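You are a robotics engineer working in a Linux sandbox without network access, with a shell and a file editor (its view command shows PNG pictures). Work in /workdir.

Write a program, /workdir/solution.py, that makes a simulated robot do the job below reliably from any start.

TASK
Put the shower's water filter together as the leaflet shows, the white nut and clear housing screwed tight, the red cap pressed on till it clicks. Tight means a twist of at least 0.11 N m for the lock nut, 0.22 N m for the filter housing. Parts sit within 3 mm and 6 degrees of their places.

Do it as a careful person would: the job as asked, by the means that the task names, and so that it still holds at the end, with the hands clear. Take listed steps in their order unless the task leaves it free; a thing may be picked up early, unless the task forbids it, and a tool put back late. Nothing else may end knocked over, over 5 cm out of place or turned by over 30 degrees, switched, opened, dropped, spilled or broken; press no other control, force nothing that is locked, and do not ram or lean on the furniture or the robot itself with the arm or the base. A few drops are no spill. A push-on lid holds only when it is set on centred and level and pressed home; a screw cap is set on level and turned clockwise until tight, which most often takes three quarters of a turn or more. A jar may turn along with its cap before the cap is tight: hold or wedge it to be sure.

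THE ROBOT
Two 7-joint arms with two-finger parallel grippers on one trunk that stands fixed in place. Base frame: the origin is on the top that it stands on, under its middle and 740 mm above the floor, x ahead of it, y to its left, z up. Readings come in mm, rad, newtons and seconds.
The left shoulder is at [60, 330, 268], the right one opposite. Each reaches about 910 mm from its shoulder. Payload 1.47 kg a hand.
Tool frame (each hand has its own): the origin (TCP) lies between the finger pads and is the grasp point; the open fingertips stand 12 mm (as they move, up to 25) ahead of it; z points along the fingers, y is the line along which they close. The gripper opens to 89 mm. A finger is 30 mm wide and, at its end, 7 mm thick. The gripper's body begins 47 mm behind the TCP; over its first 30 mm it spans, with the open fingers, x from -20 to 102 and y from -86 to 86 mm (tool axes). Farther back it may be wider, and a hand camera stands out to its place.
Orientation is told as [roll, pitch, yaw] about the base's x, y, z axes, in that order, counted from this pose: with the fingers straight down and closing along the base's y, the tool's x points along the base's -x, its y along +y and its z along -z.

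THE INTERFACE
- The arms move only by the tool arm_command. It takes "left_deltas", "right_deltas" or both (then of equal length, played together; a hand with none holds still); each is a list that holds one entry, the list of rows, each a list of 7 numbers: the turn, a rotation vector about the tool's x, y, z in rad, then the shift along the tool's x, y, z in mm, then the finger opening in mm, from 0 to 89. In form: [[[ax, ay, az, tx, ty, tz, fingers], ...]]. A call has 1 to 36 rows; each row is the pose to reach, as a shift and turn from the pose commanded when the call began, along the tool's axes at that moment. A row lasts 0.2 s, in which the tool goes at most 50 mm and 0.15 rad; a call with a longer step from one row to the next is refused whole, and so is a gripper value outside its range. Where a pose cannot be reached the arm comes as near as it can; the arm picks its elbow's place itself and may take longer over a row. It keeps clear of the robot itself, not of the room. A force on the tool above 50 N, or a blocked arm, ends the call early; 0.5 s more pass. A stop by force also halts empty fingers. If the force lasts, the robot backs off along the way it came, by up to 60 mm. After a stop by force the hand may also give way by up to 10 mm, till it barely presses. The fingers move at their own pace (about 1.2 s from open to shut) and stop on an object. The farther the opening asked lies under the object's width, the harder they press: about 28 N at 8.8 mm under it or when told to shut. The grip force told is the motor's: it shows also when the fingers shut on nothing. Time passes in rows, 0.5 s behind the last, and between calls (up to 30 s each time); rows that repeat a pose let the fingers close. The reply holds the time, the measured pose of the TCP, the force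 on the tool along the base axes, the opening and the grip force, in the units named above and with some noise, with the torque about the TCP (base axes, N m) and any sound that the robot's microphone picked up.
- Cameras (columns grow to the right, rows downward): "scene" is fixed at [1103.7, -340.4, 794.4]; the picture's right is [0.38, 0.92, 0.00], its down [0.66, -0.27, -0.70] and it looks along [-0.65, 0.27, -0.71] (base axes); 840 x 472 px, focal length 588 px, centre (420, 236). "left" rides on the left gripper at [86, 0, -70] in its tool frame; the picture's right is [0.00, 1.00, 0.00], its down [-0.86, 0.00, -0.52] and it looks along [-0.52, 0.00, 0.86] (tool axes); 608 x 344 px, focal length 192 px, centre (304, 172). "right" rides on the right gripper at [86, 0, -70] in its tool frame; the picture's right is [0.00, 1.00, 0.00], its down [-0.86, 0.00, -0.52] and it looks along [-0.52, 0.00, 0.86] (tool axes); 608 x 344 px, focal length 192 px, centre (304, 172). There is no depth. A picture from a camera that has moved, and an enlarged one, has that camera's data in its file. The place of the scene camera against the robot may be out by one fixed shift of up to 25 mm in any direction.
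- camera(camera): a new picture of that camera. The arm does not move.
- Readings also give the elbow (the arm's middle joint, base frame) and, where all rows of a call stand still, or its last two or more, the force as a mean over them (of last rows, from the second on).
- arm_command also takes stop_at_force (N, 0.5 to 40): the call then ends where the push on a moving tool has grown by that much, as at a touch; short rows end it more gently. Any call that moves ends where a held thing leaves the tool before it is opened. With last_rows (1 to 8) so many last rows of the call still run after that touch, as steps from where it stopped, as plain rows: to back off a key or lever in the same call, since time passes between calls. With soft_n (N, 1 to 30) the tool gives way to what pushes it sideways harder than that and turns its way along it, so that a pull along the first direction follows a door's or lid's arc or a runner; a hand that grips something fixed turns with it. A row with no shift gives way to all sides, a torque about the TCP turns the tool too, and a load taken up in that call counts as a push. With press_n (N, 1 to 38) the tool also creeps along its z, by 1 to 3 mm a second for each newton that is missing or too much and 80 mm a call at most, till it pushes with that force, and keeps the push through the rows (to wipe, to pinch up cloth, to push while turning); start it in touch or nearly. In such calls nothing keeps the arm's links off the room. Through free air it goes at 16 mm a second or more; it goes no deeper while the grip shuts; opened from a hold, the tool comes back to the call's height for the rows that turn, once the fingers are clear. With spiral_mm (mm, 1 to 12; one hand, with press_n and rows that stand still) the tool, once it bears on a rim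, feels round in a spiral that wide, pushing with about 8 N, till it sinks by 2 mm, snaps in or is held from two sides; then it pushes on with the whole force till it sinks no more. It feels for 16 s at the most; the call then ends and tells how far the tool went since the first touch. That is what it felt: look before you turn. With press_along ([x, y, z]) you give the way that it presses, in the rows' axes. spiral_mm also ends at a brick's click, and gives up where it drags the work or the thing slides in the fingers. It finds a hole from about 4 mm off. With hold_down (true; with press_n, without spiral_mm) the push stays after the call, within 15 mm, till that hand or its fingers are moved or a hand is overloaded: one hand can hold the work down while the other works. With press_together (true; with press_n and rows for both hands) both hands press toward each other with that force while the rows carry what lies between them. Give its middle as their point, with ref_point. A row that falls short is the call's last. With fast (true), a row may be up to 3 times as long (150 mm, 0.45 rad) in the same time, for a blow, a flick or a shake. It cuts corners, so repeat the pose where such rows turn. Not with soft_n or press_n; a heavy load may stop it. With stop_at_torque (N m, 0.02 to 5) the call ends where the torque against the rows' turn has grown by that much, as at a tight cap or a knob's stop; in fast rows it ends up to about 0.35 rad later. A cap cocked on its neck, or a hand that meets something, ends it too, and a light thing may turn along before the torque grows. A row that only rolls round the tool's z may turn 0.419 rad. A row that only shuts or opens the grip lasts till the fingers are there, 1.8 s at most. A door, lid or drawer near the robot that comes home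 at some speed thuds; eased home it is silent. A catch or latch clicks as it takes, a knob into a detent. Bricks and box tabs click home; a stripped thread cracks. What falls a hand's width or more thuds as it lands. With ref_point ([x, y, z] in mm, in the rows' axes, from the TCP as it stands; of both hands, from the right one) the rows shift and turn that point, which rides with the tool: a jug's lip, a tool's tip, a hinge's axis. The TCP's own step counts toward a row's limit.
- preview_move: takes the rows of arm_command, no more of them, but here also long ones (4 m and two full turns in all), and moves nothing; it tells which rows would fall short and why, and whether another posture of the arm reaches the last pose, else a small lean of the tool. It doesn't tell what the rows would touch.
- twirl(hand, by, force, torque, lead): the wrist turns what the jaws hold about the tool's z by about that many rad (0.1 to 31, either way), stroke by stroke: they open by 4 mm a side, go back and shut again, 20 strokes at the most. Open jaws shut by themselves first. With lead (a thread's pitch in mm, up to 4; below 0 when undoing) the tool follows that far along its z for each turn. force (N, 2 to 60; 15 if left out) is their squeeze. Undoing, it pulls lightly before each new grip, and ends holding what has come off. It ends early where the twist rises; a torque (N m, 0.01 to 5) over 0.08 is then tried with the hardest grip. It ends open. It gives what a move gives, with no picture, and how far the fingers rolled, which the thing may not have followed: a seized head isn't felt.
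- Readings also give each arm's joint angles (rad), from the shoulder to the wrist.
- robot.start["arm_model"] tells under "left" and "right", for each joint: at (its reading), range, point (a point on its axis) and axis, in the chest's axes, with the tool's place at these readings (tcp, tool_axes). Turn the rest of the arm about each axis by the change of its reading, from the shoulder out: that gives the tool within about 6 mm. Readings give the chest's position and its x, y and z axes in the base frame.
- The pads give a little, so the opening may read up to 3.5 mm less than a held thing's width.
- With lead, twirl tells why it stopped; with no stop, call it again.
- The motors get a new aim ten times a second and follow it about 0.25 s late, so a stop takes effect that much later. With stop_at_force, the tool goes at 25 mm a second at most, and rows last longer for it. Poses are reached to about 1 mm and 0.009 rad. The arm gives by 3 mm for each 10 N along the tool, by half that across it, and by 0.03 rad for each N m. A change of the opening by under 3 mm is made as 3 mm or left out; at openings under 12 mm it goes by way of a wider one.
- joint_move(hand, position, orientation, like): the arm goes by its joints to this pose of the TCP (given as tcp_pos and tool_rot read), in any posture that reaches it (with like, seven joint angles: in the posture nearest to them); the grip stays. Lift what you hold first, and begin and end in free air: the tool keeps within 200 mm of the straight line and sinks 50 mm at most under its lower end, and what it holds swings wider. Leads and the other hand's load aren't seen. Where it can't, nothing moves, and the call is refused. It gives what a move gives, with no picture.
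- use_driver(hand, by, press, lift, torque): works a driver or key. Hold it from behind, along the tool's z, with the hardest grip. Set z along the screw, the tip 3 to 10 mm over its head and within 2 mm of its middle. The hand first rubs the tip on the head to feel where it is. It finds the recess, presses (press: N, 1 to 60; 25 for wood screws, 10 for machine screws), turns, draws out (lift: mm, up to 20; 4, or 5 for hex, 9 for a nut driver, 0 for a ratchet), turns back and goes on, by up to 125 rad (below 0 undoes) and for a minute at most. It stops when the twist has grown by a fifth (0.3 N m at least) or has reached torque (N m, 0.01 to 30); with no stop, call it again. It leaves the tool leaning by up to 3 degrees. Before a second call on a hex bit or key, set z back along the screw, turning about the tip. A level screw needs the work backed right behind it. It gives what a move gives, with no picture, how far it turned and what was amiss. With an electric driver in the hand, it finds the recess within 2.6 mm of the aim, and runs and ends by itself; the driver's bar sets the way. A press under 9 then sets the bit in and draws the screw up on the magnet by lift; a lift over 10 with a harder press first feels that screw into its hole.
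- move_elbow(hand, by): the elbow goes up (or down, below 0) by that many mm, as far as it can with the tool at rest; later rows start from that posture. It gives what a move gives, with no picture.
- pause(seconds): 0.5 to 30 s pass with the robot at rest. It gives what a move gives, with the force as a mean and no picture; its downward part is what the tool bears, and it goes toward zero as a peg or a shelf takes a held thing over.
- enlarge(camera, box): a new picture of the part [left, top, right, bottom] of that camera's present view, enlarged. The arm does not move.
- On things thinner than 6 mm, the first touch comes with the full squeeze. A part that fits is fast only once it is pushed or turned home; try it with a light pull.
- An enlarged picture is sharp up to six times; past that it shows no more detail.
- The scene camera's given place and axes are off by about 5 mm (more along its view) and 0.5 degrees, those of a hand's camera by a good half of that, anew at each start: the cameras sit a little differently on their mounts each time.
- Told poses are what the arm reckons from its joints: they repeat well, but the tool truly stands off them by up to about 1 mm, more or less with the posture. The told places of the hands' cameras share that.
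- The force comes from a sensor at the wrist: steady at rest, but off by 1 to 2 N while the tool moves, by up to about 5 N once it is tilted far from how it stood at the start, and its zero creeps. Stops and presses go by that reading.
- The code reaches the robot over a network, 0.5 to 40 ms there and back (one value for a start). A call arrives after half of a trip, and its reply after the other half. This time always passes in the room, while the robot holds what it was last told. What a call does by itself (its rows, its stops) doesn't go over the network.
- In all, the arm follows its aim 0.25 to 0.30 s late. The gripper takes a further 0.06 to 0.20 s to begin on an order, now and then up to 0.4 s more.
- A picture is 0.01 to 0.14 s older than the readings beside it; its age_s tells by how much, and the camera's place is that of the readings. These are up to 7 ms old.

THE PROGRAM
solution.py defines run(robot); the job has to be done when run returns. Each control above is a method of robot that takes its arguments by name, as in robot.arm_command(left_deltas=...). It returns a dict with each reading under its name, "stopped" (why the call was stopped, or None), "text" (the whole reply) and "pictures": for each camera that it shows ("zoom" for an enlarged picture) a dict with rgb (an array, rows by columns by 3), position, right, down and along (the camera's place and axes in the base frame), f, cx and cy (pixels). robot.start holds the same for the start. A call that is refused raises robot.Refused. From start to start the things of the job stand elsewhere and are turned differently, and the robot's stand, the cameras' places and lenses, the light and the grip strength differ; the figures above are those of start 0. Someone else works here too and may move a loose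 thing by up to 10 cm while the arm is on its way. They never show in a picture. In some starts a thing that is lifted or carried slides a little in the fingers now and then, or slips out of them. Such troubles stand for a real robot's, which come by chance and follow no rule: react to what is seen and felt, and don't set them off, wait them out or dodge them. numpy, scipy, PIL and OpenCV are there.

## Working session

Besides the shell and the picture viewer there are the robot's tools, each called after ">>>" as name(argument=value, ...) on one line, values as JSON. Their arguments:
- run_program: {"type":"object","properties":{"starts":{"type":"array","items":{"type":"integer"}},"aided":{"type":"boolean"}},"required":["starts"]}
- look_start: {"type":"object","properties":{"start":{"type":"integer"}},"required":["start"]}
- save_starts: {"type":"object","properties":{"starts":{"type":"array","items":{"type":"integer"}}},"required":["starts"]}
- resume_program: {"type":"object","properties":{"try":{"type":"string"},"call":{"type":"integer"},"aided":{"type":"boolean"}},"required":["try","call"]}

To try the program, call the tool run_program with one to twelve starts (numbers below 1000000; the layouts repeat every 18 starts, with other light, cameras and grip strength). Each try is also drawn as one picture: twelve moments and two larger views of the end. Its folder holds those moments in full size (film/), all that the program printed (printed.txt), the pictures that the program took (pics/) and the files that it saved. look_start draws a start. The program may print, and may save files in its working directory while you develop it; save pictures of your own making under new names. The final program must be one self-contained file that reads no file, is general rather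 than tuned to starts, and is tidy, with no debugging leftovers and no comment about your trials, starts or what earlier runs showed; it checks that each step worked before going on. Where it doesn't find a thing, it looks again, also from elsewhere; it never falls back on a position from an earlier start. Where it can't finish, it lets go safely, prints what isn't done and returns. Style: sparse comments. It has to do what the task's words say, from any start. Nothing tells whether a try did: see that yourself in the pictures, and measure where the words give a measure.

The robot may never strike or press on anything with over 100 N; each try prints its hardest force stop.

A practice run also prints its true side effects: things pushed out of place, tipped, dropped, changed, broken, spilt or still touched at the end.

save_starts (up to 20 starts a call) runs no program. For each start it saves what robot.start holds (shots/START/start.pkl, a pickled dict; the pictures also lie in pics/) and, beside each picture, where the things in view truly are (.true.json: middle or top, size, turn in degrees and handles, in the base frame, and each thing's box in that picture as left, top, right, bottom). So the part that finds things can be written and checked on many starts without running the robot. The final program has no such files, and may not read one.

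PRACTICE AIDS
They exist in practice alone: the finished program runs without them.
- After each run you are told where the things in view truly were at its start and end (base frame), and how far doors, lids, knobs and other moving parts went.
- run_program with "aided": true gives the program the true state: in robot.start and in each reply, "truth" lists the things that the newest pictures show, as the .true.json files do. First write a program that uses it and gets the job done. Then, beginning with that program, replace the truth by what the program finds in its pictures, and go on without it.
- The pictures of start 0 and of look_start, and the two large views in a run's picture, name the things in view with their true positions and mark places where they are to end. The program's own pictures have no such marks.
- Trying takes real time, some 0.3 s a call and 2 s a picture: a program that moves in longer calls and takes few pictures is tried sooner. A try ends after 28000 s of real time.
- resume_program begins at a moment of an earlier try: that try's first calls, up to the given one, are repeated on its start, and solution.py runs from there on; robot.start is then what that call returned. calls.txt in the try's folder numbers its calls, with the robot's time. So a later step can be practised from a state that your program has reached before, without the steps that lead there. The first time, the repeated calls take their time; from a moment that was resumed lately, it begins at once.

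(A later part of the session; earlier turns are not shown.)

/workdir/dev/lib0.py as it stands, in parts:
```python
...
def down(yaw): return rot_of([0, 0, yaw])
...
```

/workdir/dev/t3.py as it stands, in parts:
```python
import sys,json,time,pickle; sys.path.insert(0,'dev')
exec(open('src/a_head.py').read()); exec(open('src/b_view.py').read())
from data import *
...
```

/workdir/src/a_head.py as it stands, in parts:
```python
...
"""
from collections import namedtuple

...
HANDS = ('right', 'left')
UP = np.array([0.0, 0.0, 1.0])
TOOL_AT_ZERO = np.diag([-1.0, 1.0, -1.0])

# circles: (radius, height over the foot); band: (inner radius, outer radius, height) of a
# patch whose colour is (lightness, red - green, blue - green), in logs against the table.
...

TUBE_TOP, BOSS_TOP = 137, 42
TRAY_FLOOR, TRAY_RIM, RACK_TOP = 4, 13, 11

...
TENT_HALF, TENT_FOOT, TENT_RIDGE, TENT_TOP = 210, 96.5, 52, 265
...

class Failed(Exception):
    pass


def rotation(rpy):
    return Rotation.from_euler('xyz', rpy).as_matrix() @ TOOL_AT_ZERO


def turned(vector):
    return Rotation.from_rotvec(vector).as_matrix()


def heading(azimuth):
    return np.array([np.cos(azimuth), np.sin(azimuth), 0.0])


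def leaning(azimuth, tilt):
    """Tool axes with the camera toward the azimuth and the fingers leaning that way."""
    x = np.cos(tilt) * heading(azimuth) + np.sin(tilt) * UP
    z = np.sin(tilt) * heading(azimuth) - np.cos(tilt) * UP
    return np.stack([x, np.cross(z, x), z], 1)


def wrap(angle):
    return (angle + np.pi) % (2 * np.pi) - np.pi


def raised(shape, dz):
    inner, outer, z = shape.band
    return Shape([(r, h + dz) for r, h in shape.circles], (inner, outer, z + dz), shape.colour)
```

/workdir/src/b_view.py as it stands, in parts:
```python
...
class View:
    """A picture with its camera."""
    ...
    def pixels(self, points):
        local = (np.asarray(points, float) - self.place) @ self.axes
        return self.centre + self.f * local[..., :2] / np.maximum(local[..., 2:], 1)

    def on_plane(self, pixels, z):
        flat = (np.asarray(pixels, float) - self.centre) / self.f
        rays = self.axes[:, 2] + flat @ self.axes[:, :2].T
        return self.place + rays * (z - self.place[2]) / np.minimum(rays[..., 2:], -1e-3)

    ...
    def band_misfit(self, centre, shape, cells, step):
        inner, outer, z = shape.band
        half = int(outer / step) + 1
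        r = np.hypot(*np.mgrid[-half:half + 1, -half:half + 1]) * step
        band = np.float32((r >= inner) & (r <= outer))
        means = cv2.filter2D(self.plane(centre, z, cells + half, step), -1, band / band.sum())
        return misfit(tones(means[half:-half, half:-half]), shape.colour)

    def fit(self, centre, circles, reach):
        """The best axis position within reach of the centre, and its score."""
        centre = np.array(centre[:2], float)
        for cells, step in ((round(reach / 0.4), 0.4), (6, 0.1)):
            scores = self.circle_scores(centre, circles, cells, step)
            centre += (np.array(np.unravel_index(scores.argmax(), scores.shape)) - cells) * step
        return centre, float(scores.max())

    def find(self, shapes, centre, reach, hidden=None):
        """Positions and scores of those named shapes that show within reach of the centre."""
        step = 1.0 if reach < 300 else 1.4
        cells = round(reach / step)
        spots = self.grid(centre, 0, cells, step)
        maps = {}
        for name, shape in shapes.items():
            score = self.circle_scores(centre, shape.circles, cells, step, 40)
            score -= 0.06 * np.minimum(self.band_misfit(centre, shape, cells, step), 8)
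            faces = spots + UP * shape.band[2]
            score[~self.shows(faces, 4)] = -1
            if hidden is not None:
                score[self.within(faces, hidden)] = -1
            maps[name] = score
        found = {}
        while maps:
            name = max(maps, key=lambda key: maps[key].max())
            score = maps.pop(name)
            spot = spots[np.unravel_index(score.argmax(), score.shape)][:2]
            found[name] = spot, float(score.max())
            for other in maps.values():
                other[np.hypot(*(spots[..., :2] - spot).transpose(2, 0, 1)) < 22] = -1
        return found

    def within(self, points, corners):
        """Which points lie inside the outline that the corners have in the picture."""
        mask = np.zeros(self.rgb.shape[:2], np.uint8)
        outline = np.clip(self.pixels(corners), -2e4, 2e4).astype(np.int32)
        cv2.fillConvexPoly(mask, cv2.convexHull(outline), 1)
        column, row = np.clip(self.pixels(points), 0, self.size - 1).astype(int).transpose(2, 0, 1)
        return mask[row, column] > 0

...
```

```bash
cd /workdir; python3 - <<'EOF'
s=open('src/a_head.py').read()
a=s.index("# circles: (radius"); b=s.index("TUBE_TOP, BOSS_TOP")
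s=s[:a]+'''# circles: (radius, height over the foot). band: (inner radius, outer radius, height) of a
# patch whose colour is (lightness, red - green, blue - green), in logs against the table.
# least: the lowest score that counts as seen.
Shape = namedtuple('Shape', 'circles band colour least')
# Heights of the foot: mouth where it meets what it goes onto, rest where it is let go, seat
# when finished. depth: the fingers' ends over the foot. edges: circles for close measuring.
Part = namedtuple('Part', 'name radius height mouth rest seat opening width depth edges shape')
# push, twist: what the last turn uses and must reach. limit: where that turn is cut short.
Thread = namedtuple('Thread', 'pitch grip_z opening push twist limit')
Stance = namedtuple('Stance', 'cost hand azimuth side')
Spot = namedtuple('Spot', 'xy doubt')


def layer(name, height, seat, colour):
    shape = Shape([(6.4, height), (21.05, height)], (8.5, 20.5, height), colour, 0.17)
    edges = [(r, height) for r in (6.4, 19.45, 21.05)]
    return Part(name, 21.05, height, 137, seat, seat, 54, 41.5, 2.7 if height < 15 else 6, edges, shape)


BASE = 'water filter base'
TIP = (5.3, 137)
BASE_SHAPE = Shape([(34, 4), (28.5, 23), (23.6, 41.6), TIP], (10, 22, 41.6), (0.05, 0.02, 0.02), 0.11)
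RING = Part('sealing ring', 28.7, 6, 50, 41.5, 24, 16, 4.7, 0.5, [(24.1, 3), (28.7, 3)],
            Shape([(24.1, 3), (28.7, 3)], (25.4, 27.4, 3), (-1.25, -0.06, 0.04), 0.17))
NUT = Part('lock nut', 14.2, 16, 137, 134, 122, 42, 28, 5, [(6.1, 16), (14, 16)],
           Shape([(6.1, 16), (14, 16)], (7.5, 13, 16), (0.12, 0.01, 0.02), 0.25))
HOUSING = Part('filter housing', 30, 138, 122, 39, 30, 76, 56, 72, [(10.45, 138)],
               Shape([(10.45, 138), (26, 116), (29, 13)], (17, 25, 116), (-0.48, -0.12, 0.07), 0.11))
CAP = Part('dust cap', 13.4, 16, 168, 156, 155, 42, 26.6, 5, [(13.15, 16)],
           Shape([(13.15, 16)], (0, 12, 16), (-0.55, 0.75, -0.03), 0.2))
PARTS = [RING,
         layer('steel strainer', 10, 42, (-0.2, 0.0, 0.04)),
         layer('gold cartridge', 20, 52, (-0.42, 0.25, -0.5)),
         layer('orange cartridge', 20, 72, (-0.06, 0.16, -0.07)),
         layer('black cartridge', 20, 92, (-1.14, -0.02, 0.06)),
         layer('sediment pad', 10, 112, (-0.04, -0.07, 0.16)),
         NUT, HOUSING, CAP]
THREADS = {NUT.name: Thread(2, 153, 40, 13, 0.16, 0.25),
           HOUSING.name: Thread(3, 135, 68, 25, 0.31, 0.48)}

# At this lean the tube passes the palm, and the hand's camera looks straight down.
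LEAN = 0.7
CRUISE, HIGH = 205, 390
TABLE_MIDDLE = np.array([470.0, 0.0])
'''+s[b:].replace("TUBE_TOP, BOSS_TOP = 137, 42\n","")
s=s.replace('''class Failed(Exception):
    pass
''','''class Failed(Exception):
    """The job cannot go on."""


class Retry(Exception):
    """This attempt at a part went wrong; another may work."""
''')
s=s.replace("    return Shape([(r, h + dz) for r, h in shape.circles], (inner, outer, z + dz), shape.colour)",
"    return shape._replace(circles=lifted(shape.circles, dz), band=(inner, outer, z + dz))")
s=s.replace("def raised(shape","def lifted(circles, dz):\n    return [(r, z + dz) for r, z in circles]\n\n\ndef raised(shape")
open('src/a_head.py','w').write(s)

s=open('src/b_view.py').read()
a=s.index("        found = {}\n"); b=s.index("    def within")
s=s[:a]+'''        found = {}
        while maps:
            name = max(maps, key=lambda key: maps[key].max())
            score = maps.pop(name)
            if score.max() < shapes[name].least:
                continue
            found[name] = spots[np.unravel_index(score.argmax(), score.shape)][:2]
            face = self.pixels(np.r_[found[name], shapes[name].band[2]])
            for other, score in maps.items():
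                for point, gap in ((found[name], 22), (self.on_plane(face, shapes[other].circles[0][1])[:2], 10)):
                    score[np.linalg.norm(spots[..., :2] - point, axis=-1) < gap] = -1
        return found

'''+s[b:]
s=s.replace('"""Positions and scores of those','"""Positions of those')
s=s.replace('''        return centre, float(scores.max())
''','''        return centre, float(scores.max())

    def has_colour(self, centre, shape):
        return self.band_misfit(centre, shape, 0, 0.5)[0, 0] < 3
''')
open('src/b_view.py','w').write(s)
EOF
cat > src/c_model.py <<'EOF'
class Kinematics:
    """One arm's joints, for judging where it can reach."""

    REST = np.array([0, 0, 0, 2.2, 0, 0.6, 0])
    WEIGHTS = np.array([1, 0.5, 1, 0.5, 0.7, 0.5, 0.35])

    def __init__(self, start, hand):
        model = start['arm_model'][hand]
        origin, chest = np.array(start['chest position']), np.array(start['chest axes'])
        self.at, self.limits = np.array(model['at']), np.array(model['range'])
        self.points = origin + np.array(model['point']) @ chest
        self.axes = np.array(model['axis']) @ chest
        self.axes /= np.linalg.norm(self.axes, axis=1)[:, None]
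        self.tcp = origin + np.array(model['tcp']) @ chest
        self.tool = Rotation.from_matrix((np.array(model['tool_axes']) @ chest).T).as_matrix()
        self.shoulder = self.points[0, :2]

    def bearing(self, point):
        dx, dy = point[:2] - self.shoulder
        return np.arctan2(dy, dx)

    def forward(self, joints):
        turns = turned(self.axes * (joints - self.at)[:, None])
        frame, shift = np.eye(3), np.zeros(3)
        points, axes = np.zeros((7, 3)), np.zeros((7, 3))
        for i in range(7):
            points[i], axes[i] = frame @ self.points[i] + shift, frame @ self.axes[i]
            frame = frame @ turns[i]
            shift = points[i] - frame @ self.points[i]
        return frame @ self.tcp + shift, frame @ self.tool, points, axes

    def solve(self, pose):
        """Joint angles for a pose and how awkward they are, or None and infinity."""
        goal, tool = pose[:3], leaning(*pose[3:])
        rest = self.REST + np.eye(7)[0] * self.bearing(goal)
        joints = rest + np.eye(7)[6] * wrap(self.bearing(goal) - pose[3])
        low, high = self.limits.T
        for k in range(45):
            tcp, now, points, axes = self.forward(joints)
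            error = np.r_[(goal - tcp) / 200, Rotation.from_matrix(tool @ now.T).as_rotvec()]
            if np.linalg.norm(error) < 4e-3:
                slack = np.minimum(joints - low, high - joints)
                return joints, np.sum(((joints - rest) * self.WEIGHTS) ** 2) + 3 * np.exp(-slack / 0.12).sum()
            jacobian = np.vstack([np.cross(axes, tcp - points).T / 200, axes.T])
            inverse = jacobian.T @ np.linalg.inv(jacobian @ jacobian.T + 2e-3 * np.eye(6))
            change = inverse @ error
            if k < 12:
                change += 0.3 * (np.eye(7) - inverse @ jacobian) @ (rest - joints)
            joints = np.clip(joints + change * min(1, 0.4 / abs(change).max()), low + 0.03, high - 0.03)
        return None, np.inf

    def forearm(self, joints):
        elbow, wrist = self.forward(joints)[2][3:5]
        return np.array([np.r_[wrist + share * (elbow - wrist), 55] for share in (0.2, 0.4, 0.7, 1)])


def fingertip(opening):
    """How far the fingertips stand ahead of the TCP."""
    return np.interp(opening, [0, 14, 28, 42, 50, 60, 75, 89], [24.3, 24.8, 24.8, 23.6, 22.7, 20.6, 17, 12])


def grip_offset(part, azimuth, side):
    """From a part's foot to the TCP that holds it. The ring is taken by its wall."""
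    tip = fingertip(part.width)
    ahead = tip * np.sin(LEAN) - 15 * np.cos(LEAN) + 0.5
    above = tip * np.cos(LEAN) + 15 * np.sin(LEAN) + part.depth
    return above * UP - ahead * heading(azimuth) + side * 26.4 * heading(azimuth + np.pi / 2)


def hand_balls(pose, opening):
    """Balls (x, y, z, radius) that cover the fingers, hand, camera and wrist."""
    tip, half = fingertip(opening), opening / 2
    balls = [(x, half + 3.5, tip - back, 3.5) for x in (-12, -4, 4, 12) for back in (3, 10)]
    balls += [(x, half + 7, tip - back, 7) for x in (-9, 0, 9) for back in (20, 34)]
    balls += [(0, half + 16, tip - 52, 16), (0, half + 20, -62, 22), (0, 30, -70, 24), (0, 14, -105, 42)]
    balls += [(x, -y, z, r) for x, y, z, r in balls]
    balls += [(0, 0, -70, 24), (-36, 0, -105, 28), (50, 0, -75, 18), (82, 0, -72, 28), (0, 0, -150, 48), (0, 0, -200, 48)]
    balls += [(76 * np.cos(a), 76 * np.sin(a), -247, 58) for a in np.arange(8) * np.pi / 4]
    balls = np.array(balls)
    balls[:, :3] = pose[:3] + balls[:, :3] @ leaning(*pose[3:]).T
    return balls


def outside(points, outline):
    """Distance outside a convex outline; below zero inside it."""
    sides = np.roll(outline, -1, 0) - outline
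    normals = sides[:, ::-1] * [1, -1] / np.linalg.norm(sides, axis=1)[:, None]
    normals *= np.sign(((outline - outline.mean(0)) * normals).sum(1))[:, None]
    return ((points[..., None, :2] - outline) * normals).sum(-1).max(-1)


class Table:
    """What is known to stand on the table."""

    def __init__(self, shoulders):
        self.spots, self.trays, self.tent = {}, [], None
        self.posts = [(xy, 62, 340) for xy in shoulders] + [(np.mean(shoulders, 0), 48, 900)]

    def floor(self, xy):
        return TRAY_FLOOR if any(outside(xy, tray) < -8 for tray in self.trays) else 0

    def tent_gap(self, balls):
        if self.tent is None:
            return np.inf
        spot, yaw = self.tent
        u, v = ((balls[:, :2] - spot) @ heading(yaw + turn)[:2] for turn in (0, np.pi / 2))
        z = balls[:, 2]
        faces = [((sign * v - TENT_FOOT) * TENT_TOP + z * run) / np.hypot(TENT_TOP, run)
                 for sign, run in ((-1, TENT_FOOT + TENT_RIDGE), (1, TENT_FOOT - TENT_RIDGE))]
        section = np.maximum(np.max(faces + [z - TENT_TOP], 0), 0)
        return (np.hypot(section, np.maximum(abs(u) - TENT_HALF, 0)) - balls[:, 3]).min()

    def crowding(self, balls, ignore):
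        """A cost that is near zero in the open, and 3 or more where the balls may touch something."""
        def gap(across, top):
            return (np.hypot(np.maximum(across, 0), np.maximum(balls[:, 2] - top, 0)) - balls[:, 3]).min()

        def post(xy, radius, top):
            return gap(np.linalg.norm(balls[:, :2] - xy, axis=1) - radius, top)

        gaps = [(self.tent_gap(balls) - 30, 15)] + [(post(*p) - 5, 10) for p in self.posts]
        sizes = {part.name: (part.radius, part.height + RACK_TOP) for part in PARTS}
        for name, spot in self.spots.items():
            if name != ignore:
                radius, top = sizes.get(name, (35, 140))
                tall = top > 100
                gaps.append((post(spot.xy, radius + tall * spot.doubt, top) - 1 - 7 * tall, 2 + 8 * tall))
        for tray in self.trays:
            out = outside(balls, tray)
            gaps.append((gap(np.maximum(out, -7 - out), TRAY_RIM), 1.5))
        return sum(3 * np.exp(-room / scale) if room > 0 else 3 - 5 * room / scale for room, scale in gaps)


EOF
cat > src/d_rig.py <<'EOF'
class Rig:
    """The arms and cameras. A pose is (x, y, z, azimuth, tilt)."""

    def __init__(self, robot):
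        self.robot, self.reading = robot, robot.start
        self.arms = {hand: Kinematics(robot.start, hand) for hand in HANDS}
        self.table = Table([arm.shoulder for arm in self.arms.values()])
        self.first = {camera: View(picture) for camera, picture in robot.start['pictures'].items()}
        self.mounts = {hand: (self.tool(hand).T @ (self.first[hand].place - self.tcp(hand)),
                              self.tool(hand).T @ self.first[hand].axes) for hand in HANDS}
        self.mount_error = {}
        self.opening = dict.fromkeys(HANDS, 89)
        self.held = None
        self.heard = []

    def read(self, hand, key):
        return np.array(self.reading[f'{hand}_{key}'], float)

    def tcp(self, hand):
        return self.read(hand, 'tcp_pos')

    def tool(self, hand):
        return rotation(self.read(hand, 'tool_rot'))

    def pose(self, hand):
        x, y, z = self.tool(hand).T
        return np.r_[self.tcp(hand), np.arctan2(y[0], -y[1]), np.arctan2(x[2], -z[2])]

    def note(self, hand, reply):
        self.reading = reply
        if reply.get('heard'):
            self.heard.append(str(reply['heard']))
        if self.held and self.read(hand, 'gripper_width') < 0.45 * self.held.width:
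            name, self.held = self.held.name, None
            raise Retry(f'the {name} slipped out of the fingers')
        return bool(reply['stopped'])

    def command(self, hand, rows, **options):
        """Plays rows; tells whether they were stopped."""
        rows = np.array(rows, float).tolist()
        self.opening[hand] = rows[-1][6]
        return self.note(hand, self.robot.arm_command(**{f'{hand}_deltas': [rows]}, **options))

    def grip(self, hand, opening):
        self.command(hand, [[0] * 6 + [opening]])

    def between(self, hand, poses, step, turn=0.13):
        """Poses from the present one through the given ones, a step or a turn apart."""
        last, path = self.pose(hand), []
        for pose in poses:
            count = max(np.linalg.norm((pose - last)[:3]) / step, np.linalg.norm((pose - last)[3:]) / turn)
            count = int(np.ceil(count - 0.05))
            path += [last + (pose - last) * k / count for k in range(1, count + 1)]
            last = pose
        return path or [last]

    def rows(self, hand, path, opening):
        tcp, tool = self.tcp(hand), self.tool(hand)
        rows, last = [], np.zeros(3)
        for pose in path:
            turn = Rotation.from_matrix(tool.T @ leaning(*pose[3:])).as_rotvec()
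            if np.linalg.norm(turn - last) > np.pi:
                turn *= 1 - 2 * np.pi / np.linalg.norm(turn)
            rows.append([*turn, *(tool.T @ (pose[:3] - tcp)), opening])
            last = turn
        return rows

    def unwound(self, hand, poses):
        """The same poses with their azimuths counted on from the present one."""
        poses = np.array(poses, float)
        now = self.pose(hand)[3]
        poses[:, 3] += now + wrap(poses[0, 3] - now) - poses[0, 3]
        return poses

    def move(self, hand, *poses, opening=None, step=42, touch=None):
        """Goes straight through the poses; tells whether a force stopped it."""
        path = self.between(hand, self.unwound(hand, poses), step)
        if step > 10 and len(path) > 1:
            path.insert(-1, 0.2 * path[-2] + 0.8 * path[-1])
        options = {'stop_at_force': touch} if touch else {}
        opening = self.opening[hand] if opening is None else opening
        size = 36 if np.ptp(np.array(path)[:, 3]) < 5.5 else 24
        return any(self.command(hand, self.rows(hand, path[k:k + size], opening), **options)
                   for k in range(0, len(path), size))

    def settle(self, hand, pose):
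        for _ in range(3):
            if np.linalg.norm(self.tcp(hand)[:2] - pose[:2]) < 0.45:
                return
            self.move(hand, pose)

    def can_follow(self, hand, poses):
        path = self.between(hand, self.unwound(hand, poses), 400, 0.6)
        rows = np.array(self.rows(hand, path, self.opening[hand])).tolist()
        return 'short' not in self.robot.preview_move(**{f'{hand}_deltas': [rows]})['text']

    def hanging(self):
        return max(0, self.held.depth - 15) if self.held else 0

    def clears_leaflet(self, hand, poses):
        for pose in self.between(hand, poses, 30, 0.2):
            load = np.r_[pose[:2], pose[2] - self.hanging() - 10, 35]
            if self.table.tent_gap(np.vstack([hand_balls(pose, 89), load])) < 30:
                return False
        return True

    def travel(self, hand, goal, then=(), opening=None, by_joints=True):
        """Goes over everything to the goal, in a posture that also reaches the poses after it.

        Tells whether it got there."""
        now = self.pose(hand)
        turn = wrap(goal[3] - now[3])
        for level in (CRUISE, HIGH - 40):
            level += self.hanging()
            for spin in (turn, turn - np.copysign(2 * np.pi, turn))[:1 + (abs(turn) > 1)]:
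                onward = [np.r_[pose[:3], now[3] + spin, pose[4]] for pose in (goal, *then)]
                way = [np.r_[pose[:2], max(pose[2], level), pose[3:]] for pose in (now, onward[0])] + onward[:1]
                if self.clears_leaflet(hand, way[:2]) and self.can_follow(hand, way + onward[1:]):
                    return self.arrive(hand, way, opening)
        if not by_joints or not self.swing(hand, goal):
            return False
        return self.can_follow(hand, [goal, *then]) and self.arrive(hand, [goal], opening)

    def arrive(self, hand, way, opening):
        if opening not in (None, self.opening[hand]) and way[0][2] > self.tcp(hand)[2] + 20:
            self.move(hand, way[0])
            way = way[:1] * 2 + way[1:]
        self.move(hand, *way, opening=opening)
        miss = self.pose(hand) - way[-1]
        return np.linalg.norm(miss[:3]) < 6 and abs(wrap(miss[3:])).max() < 0.05

    def inward(self, hand, pose, level):
        """That pose at a given height, drawn toward the shoulder as far as reach demands."""
        arm = self.arms[hand]
        for back in (0, 40, 80, 140, 200):
            high = np.r_[pose[:2], level, pose[3:]]
            high[:3] -= back * heading(arm.bearing(pose))
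            joints, awkward = arm.solve(high)
            if joints is not None and joints[3] > 1.0:
                break
        return high, joints

    def swing(self, hand, goal):
        """Changes posture by a joint move, high over the leaflet, to end above the goal."""
        level = HIGH + self.hanging()
        high, joints = self.inward(hand, goal, level)
        if joints is None:
            return False
        now = self.pose(hand)
        if now[2] < level - 10:
            self.move(hand, np.r_[now[:2], max(now[2], CRUISE + self.hanging()), now[3:]], self.inward(hand, now, level)[0])
        orientation = Rotation.from_matrix(leaning(*high[3:]) @ TOOL_AT_ZERO).as_euler('xyz')
        try:
            reply = self.robot.joint_move(hand=hand, position=high[:3].tolist(),
                                          orientation=orientation.tolist(), like=joints.tolist())
        except self.robot.Refused:
            return False
        return not self.note(hand, reply)

    def parking(self, hand):
        x, y = self.arms[hand].shoulder
        return np.array([x + 220, y + np.copysign(200, y), HIGH])

    def park(self, hand):
        place = self.parking(hand)
        if np.linalg.norm(self.tcp(hand) - place) > 30:
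            self.travel(hand, np.r_[place, self.arms[hand].bearing(place), 0], opening=89)

    def park_both(self):
        """From the start poses: both hands go up, then out to their sides."""
        paths = {}
        for hand in HANDS:
            now = self.pose(hand)
            paths[hand] = self.between(hand, [np.r_[now[:2], HIGH, now[3:]], np.r_[self.parking(hand), now[3:]]], 42)
        count = max(map(len, paths.values()))
        rows = {f'{hand}_deltas': [np.array(self.rows(hand, path + path[-1:] * (count - len(path)), 89)).tolist()]
                for hand, path in paths.items()}
        self.reading = self.robot.arm_command(**rows)

    def corrected(self, view, tool, error):
        view.place = view.place + tool @ error[:3]
        view.axes = turned(tool @ error[3:]) @ view.axes
        return view

    def look(self, camera, point, radius):
        """An enlarged picture of what lies within the radius of a point."""
        whole = copy(self.first[camera])
        if camera in HANDS:
            tool = self.tool(camera)
            whole.place = self.tcp(camera) + tool @ self.mounts[camera][0]
            whole.axes = tool @ self.mounts[camera][1]
        half = radius * whole.f / max((point - whole.place) @ whole.axes[:, 2], 50)
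        half = np.minimum(max(half, 12) * whole.size / whole.size[1], whole.size / 2)
        middle = np.clip(whole.pixels(point), half, whole.size - half)
        box = np.round(np.r_[middle - half, middle + half]).astype(int).tolist()
        view = View(self.robot.enlarge(camera=camera, box=box)['pictures']['zoom'], whole.white)
        return self.corrected(view, tool, self.mount_error[camera]) if camera in self.mount_error else view


EOF
sed -i 's/^from collections import namedtuple/from collections import namedtuple\nfrom copy import copy/' src/a_head.py
```

```text
(no output)
```

```bash
cd /workdir; ls; ls src dev runs; cat src/a_head.py src/b_view.py
```

```text
dev
pics
runs
shots
solution.py
src
start0
dev:
data.py
e1.py
e10.py
e11.py
e12.py
e13.py
e14.py
e2.py
e3.py
e4.py
e5.py
e6.py
e7.py
e8.py
e9.py
lib0.py
mont.py
t1.py
t2.py
t3.py
t4.py
t5.py
t6.py
v0.py

runs:
002_start2
003_start3
004_start3
005_start3
006_start3
007_start3
008_start3
009_start3
010_start3
011_start3
012_start3
013_start3
014_start3
015_start3
016_start3
017_start3
018_start3
019_start19
019_start20
019_start22
019_start25
019_start28
019_start30
019_start33
019_start34
020_start3

src:
a_head.py
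b_view.py
c_model.py
d_rig.py
"""Puts the shower filter together: ring, five layers, lock nut, housing, cap.

Units are mm, rad, N and N m, in the robot's base frame. Every part is round, so it
is found by matching its circles and its colour in pictures flattened onto level planes.
"""
from collections import namedtuple
from copy import copy

import cv2
import numpy as np
from scipy.optimize import least_squares
from scipy.spatial.transform import Rotation

HANDS = ('right', 'left')
UP = np.array([0.0, 0.0, 1.0])
TOOL_AT_ZERO = np.diag([-1.0, 1.0, -1.0])

# circles: (radius, height over the foot). band: (inner radius, outer radius, height) of a
# patch whose colour is (lightness, red - green, blue - green), in logs against the table.
# least: the lowest score that counts as seen.
Shape = namedtuple('Shape', 'circles band colour least')
# Heights of the foot: mouth where it meets what it goes onto, rest where it is let go, seat
# when finished. depth: the fingers' ends over the foot. edges: circles for close measuring.
Part = namedtuple('Part', 'name radius height mouth rest seat opening width depth edges shape')
# push, twist: what the last turn uses and must reach. limit: where that turn is cut short.
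Thread = namedtuple('Thread', 'pitch grip_z opening push twist limit')
Stance = namedtuple('Stance', 'cost hand azimuth side')
Spot = namedtuple('Spot', 'xy doubt')


def layer(name, height, seat, colour):
    shape = Shape([(6.4, height), (21.05, height)], (8.5, 20.5, height), colour, 0.17)
    edges = [(r, height) for r in (6.4, 19.45, 21.05)]
    return Part(name, 21.05, height, 137, seat, seat, 54, 41.5, 2.7 if height < 15 else 6, edges, shape)


BASE = 'water filter base'
TIP = (5.3, 137)
BASE_SHAPE = Shape([(34, 4), (28.5, 23), (23.6, 41.6), TIP], (10, 22, 41.6), (0.05, 0.02, 0.02), 0.11)
RING = Part('sealing ring', 28.7, 6, 50, 41.5, 24, 16, 4.7, 0.5, [(24.1, 3), (28.7, 3)],
            Shape([(24.1, 3), (28.7, 3)], (25.4, 27.4, 3), (-1.25, -0.06, 0.04), 0.17))
NUT = Part('lock nut', 14.2, 16, 137, 134, 122, 42, 28, 5, [(6.1, 16), (14, 16)],
           Shape([(6.1, 16), (14, 16)], (7.5, 13, 16), (0.12, 0.01, 0.02), 0.25))
HOUSING = Part('filter housing', 30, 138, 122, 39, 30, 76, 56, 72, [(10.45, 138)],
               Shape([(10.45, 138), (26, 116), (29, 13)], (17, 25, 116), (-0.48, -0.12, 0.07), 0.11))
CAP = Part('dust cap', 13.4, 16, 168, 156, 155, 42, 26.6, 5, [(13.15, 16)],
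           Shape([(13.15, 16)], (0, 12, 16), (-0.55, 0.75, -0.03), 0.2))
PARTS = [RING,
         layer('steel strainer', 10, 42, (-0.2, 0.0, 0.04)),
         layer('gold cartridge', 20, 52, (-0.42, 0.25, -0.5)),
         layer('orange cartridge', 20, 72, (-0.06, 0.16, -0.07)),
         layer('black cartridge', 20, 92, (-1.14, -0.02, 0.06)),
         layer('sediment pad', 10, 112, (-0.04, -0.07, 0.16)),
         NUT, HOUSING, CAP]
THREADS = {NUT.name: Thread(2, 153, 40, 13, 0.16, 0.25),
           HOUSING.name: Thread(3, 135, 68, 25, 0.31, 0.48)}

# At this lean the tube passes the palm, and the hand's camera looks straight down.
LEAN = 0.7
CRUISE, HIGH = 205, 390
TABLE_MIDDLE = np.array([470.0, 0.0])
TRAY_FLOOR, TRAY_RIM, RACK_TOP = 4, 13, 11

# The leaflet is a tent: half its width, its front and back foot, and its ridge.
TENT_HALF, TENT_FOOT, TENT_RIDGE, TENT_TOP = 210, 96.5, 52, 265
# Its drawings: across, share of the way up, colour.
DRAWINGS = [(-152, 0.47, (-0.75, 0.55, -0.3)), (-51, 0.48, (-1.2, 0.0, 0.05)),
            (50, 0.47, (-0.7, -0.35, 0.4)), (151, 0.77, (-0.7, 0.25, -0.5)),
            (-49, 0.19, (-0.95, 0.75, 0.0)), (152, 0.16, (-0.85, 0.8, 0.0)),
            (50, 0.19, (-0.3, -0.08, 0.06)), (-152, 0.67, (-0.65, 0.0, 0.02))]
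PAPER = (0.05, 0.04, -0.02)


class Failed(Exception):
    """The job cannot go on."""


class Retry(Exception):
    """This attempt at a part went wrong; another may work."""


def rotation(rpy):
    return Rotation.from_euler('xyz', rpy).as_matrix() @ TOOL_AT_ZERO


def turned(vector):
    return Rotation.from_rotvec(vector).as_matrix()


def heading(azimuth):
    return np.array([np.cos(azimuth), np.sin(azimuth), 0.0])


def leaning(azimuth, tilt):
    """Tool axes with the camera toward the azimuth and the fingers leaning that way."""
    x = np.cos(tilt) * heading(azimuth) + np.sin(tilt) * UP
    z = np.sin(tilt) * heading(azimuth) - np.cos(tilt) * UP
    return np.stack([x, np.cross(z, x), z], 1)


def wrap(angle):
    return (angle + np.pi) % (2 * np.pi) - np.pi


def lifted(circles, dz):
    return [(r, z + dz) for r, z in circles]


def raised(shape, dz):
    inner, outer, z = shape.band
    return shape._replace(circles=lifted(shape.circles, dz), band=(inner, outer, z + dz))


def tones(logs):
    return np.stack([logs.mean(-1), logs[..., 0] - logs[..., 1], logs[..., 2] - logs[..., 1]], -1)


def misfit(seen, colour):
    """Squared colour distance; about 1 is still the same colour."""
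    slack = 0.09 + 0.3 * np.hypot(colour[1], colour[2])
    return (((seen - np.float32(colour)) / np.float32([0.45, slack, slack])) ** 2).sum(-1)


class View:
    """A picture with its camera."""

    def __init__(self, picture, white=None):
        self.rgb = picture['rgb']
        self.place = np.array(picture['position'], float)
        self.axes = np.array([picture['right'], picture['down'], picture['along']], float).T
        self.f = picture['f']
        self.centre = np.array([picture['cx'], picture['cy']], float)
        self.size = np.array(self.rgb.shape[1::-1])
        self.white = self.table_colour() if white is None else white

    def pixels(self, points):
        local = (np.asarray(points, float) - self.place) @ self.axes
        return self.centre + self.f * local[..., :2] / np.maximum(local[..., 2:], 1)

    def on_plane(self, pixels, z):
        flat = (np.asarray(pixels, float) - self.centre) / self.f
        rays = self.axes[:, 2] + flat @ self.axes[:, :2].T
        return self.place + rays * (z - self.place[2]) / np.minimum(rays[..., 2:], -1e-3)

    def shows(self, points, border=0):
        pixels = self.pixels(points)
        return ((pixels > border) & (pixels < self.size - border)).all(-1)

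    def table_colour(self):
        pixels = np.mgrid[2:self.size[0]:4, 2:self.size[1]:4].reshape(2, -1).T
        x, y, _ = self.on_plane(pixels, 0).T
        logs = np.log(self.rgb[pixels[:, 1], pixels[:, 0]] + 12.0)
        pale = np.ptp(logs, axis=1) < 0.4
        near = pale & (x > 50) & (x < 800) & (abs(y) < 400)
        logs = logs[near if near.sum() > 100 else pale]
        return np.median(logs[logs.mean(1) >= np.percentile(logs.mean(1), 30)], 0)

    def grid(self, centre, z, cells, step):
        ticks = np.arange(-cells, cells + 1) * step
        x, y = np.meshgrid(centre[0] + ticks, centre[1] + ticks, indexing='ij')
        return np.stack([x, y, np.full_like(x, z)], -1)

    def plane(self, centre, z, cells, step):
        """Log colours on a level square, rows along x and columns along y."""
        pixels = (self.pixels(self.grid(centre, z, cells, step)) - 0.5).astype(np.float32)
        scale = step * self.f / np.linalg.norm([centre[0], centre[1], z] - self.place)
        image = cv2.GaussianBlur(self.rgb.astype(np.float32), (0, 0), max(0.8, 0.6 * scale))
        image = cv2.remap(image, pixels[..., 0], pixels[..., 1], cv2.INTER_LINEAR,
                          borderMode=cv2.BORDER_REPLICATE)
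        return np.log(image + 12) - np.float32(self.white)

    def circle_scores(self, centre, circles, cells, step, samples=60):
        """For each axis position on a square, how well edges run along all the circles."""
        total = np.zeros((2 * cells + 1,) * 2, np.float32)
        for z in {z for _, z in circles}:
            radii = [r for r, height in circles if height == z]
            middle = cells + int(max(radii) / step) + 3
            logs = self.plane(centre, z, middle, step)
            gx, gy = (cv2.Sobel(logs, -1, a, 1 - a, scale=1 / 8 / step) for a in (0, 1))
            xx, xy, yy = (np.einsum('ijk,ijk->ij', a, b) / 3 for a, b in ((gx, gx), (gx, gy), (gy, gy)))
            weight = 1 / np.sqrt(xx + yy + 0.03 ** 2) / (np.sqrt(xx + yy) + 0.15)
            even, odd = (xx - yy) * weight, 2 * xy * weight
            for r in radii:
                score = np.zeros_like(total)
                for a in (np.arange(samples) + 0.3) * 2 * np.pi / samples:
                    i, j = (middle + round(r * f(a) / step) for f in (np.cos, np.sin))
                    window = np.s_[i - cells:i + cells + 1, j - cells:j + cells + 1]
                    score += float(np.cos(2 * a)) * even[window] + float(np.sin(2 * a)) * odd[window]
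                total += np.log(np.maximum(score / samples, 0) + 0.05)
        return np.exp(total / len(circles)) - 0.05

    def band_misfit(self, centre, shape, cells, step):
        inner, outer, z = shape.band
        half = int(outer / step) + 1
        r = np.hypot(*np.mgrid[-half:half + 1, -half:half + 1]) * step
        band = np.float32((r >= inner) & (r <= outer))
        means = cv2.filter2D(self.plane(centre, z, cells + half, step), -1, band / band.sum())
        return misfit(tones(means[half:-half, half:-half]), shape.colour)

    def fit(self, centre, circles, reach):
        """The best axis position within reach of the centre, and its score."""
        centre = np.array(centre[:2], float)
        for cells, step in ((round(reach / 0.4), 0.4), (6, 0.1)):
            scores = self.circle_scores(centre, circles, cells, step)
            centre += (np.array(np.unravel_index(scores.argmax(), scores.shape)) - cells) * step
        return centre, float(scores.max())

    def has_colour(self, centre, shape):
        return self.band_misfit(centre, shape, 0, 0.5)[0, 0] < 3

    def find(self, shapes, centre, reach, hidden=None):
        """Positions of those named shapes that show within reach of the centre."""
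        step = 1.0 if reach < 300 else 1.4
        cells = round(reach / step)
        spots = self.grid(centre, 0, cells, step)
        maps = {}
        for name, shape in shapes.items():
            score = self.circle_scores(centre, shape.circles, cells, step, 40)
            score -= 0.06 * np.minimum(self.band_misfit(centre, shape, cells, step), 8)
            faces = spots + UP * shape.band[2]
            score[~self.shows(faces, 4)] = -1
            if hidden is not None:
                score[self.within(faces, hidden)] = -1
            maps[name] = score
        found = {}
        while maps:
            name = max(maps, key=lambda key: maps[key].max())
            score = maps.pop(name)
            if score.max() < shapes[name].least:
                continue
            found[name] = spots[np.unravel_index(score.argmax(), score.shape)][:2]
            face = self.pixels(np.r_[found[name], shapes[name].band[2]])
            for other, score in maps.items():
                for point, gap in ((found[name], 22), (self.on_plane(face, shapes[other].circles[0][1])[:2], 10)):
                    score[np.linalg.norm(spots[..., :2] - point, axis=-1) < gap] = -1
        return found

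    def within(self, points, corners):
        """Which points lie inside the outline that the corners have in the picture."""
        mask = np.zeros(self.rgb.shape[:2], np.uint8)
        outline = np.clip(self.pixels(corners), -2e4, 2e4).astype(np.int32)
        cv2.fillConvexPoly(mask, cv2.convexHull(outline), 1)
        column, row = np.clip(self.pixels(points), 0, self.size - 1).astype(int).transpose(2, 0, 1)
        return mask[row, column] > 0

    def trays(self, centre, reach):
        """Outlines of the teal trays' rims."""
        step = 1.0 if reach < 300 else 2.0
        cells = round(reach / step)
        light, red, blue = tones(self.plane(centre, TRAY_RIM, cells, step)).transpose(2, 0, 1)
        spots = self.grid(centre, TRAY_RIM, cells, step)
        teal = (red < -0.2) & (blue < -0.5 * red - 0.04) & (blue > -0.2) & (light > -1.3)
        teal = cv2.morphologyEx(np.uint8(teal & self.shows(spots)), cv2.MORPH_OPEN, np.ones((3, 3)))
        outlines = []
        for contour in cv2.findContours(teal, cv2.RETR_EXTERNAL, cv2.CHAIN_APPROX_SIMPLE)[0]:
            if cv2.contourArea(contour) * step ** 2 > 2500:
                hull = cv2.approxPolyDP(cv2.convexHull(contour), 1.0, True)[:, 0]
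                outlines.append(spots[hull[:, 1], hull[:, 0], :2])
        return outlines

    def leaflet(self, centre, reach, step=6.0):
        """Position, yaw and score of the leaflet, from the drawings on its face."""
        cells, pad = round(reach / step), int(240 / step)
        marks = [(u, v, colour, 1 / len(DRAWINGS)) for u, v, colour in DRAWINGS]
        marks += [(u, v, PAPER, 1 / 36) for u in (-190, -108, -92, 0, 100, 190) for v in (0.22, 0.45, 0.72)]
        likeness = {}
        for v, colour in {mark[1:3] for mark in marks}:
            like = np.exp(-0.5 * misfit(tones(self.plane(centre, v * TENT_TOP, cells + pad, step)), colour))
            like *= self.shows(self.grid(centre, v * TENT_TOP, cells + pad, step))
            likeness[v, colour] = cv2.dilate(like, np.ones((3, 3))) * 0.5 + like * 0.5
        best = (None, None, 0)
        for yaw in np.arange(0, 2 * np.pi, 0.04):
            score = 0
            for u, v, colour, weight in marks:
                back = v * (TENT_FOOT + TENT_RIDGE) - TENT_FOOT
                i, j, _ = pad + np.round((u * heading(yaw) + back * heading(yaw + np.pi / 2)) / step).astype(int)
                score = score + weight * likeness[v, colour][i:i + 2 * cells + 1, j:j + 2 * cells + 1]
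            if score.max() > best[2]:
                cell = np.array(np.unravel_index(score.argmax(), score.shape))
                best = (centre[:2] + (cell - cells) * step, yaw, float(score.max()))
        return best


def tent_corners(spot, yaw):
    section = ((-TENT_FOOT, 0), (TENT_FOOT, 0), (TENT_RIDGE, TENT_TOP))
    return np.array([np.r_[spot, z] + u * heading(yaw) + v * heading(yaw + np.pi / 2)
                     for u in (-TENT_HALF, TENT_HALF) for v, z in section])
```

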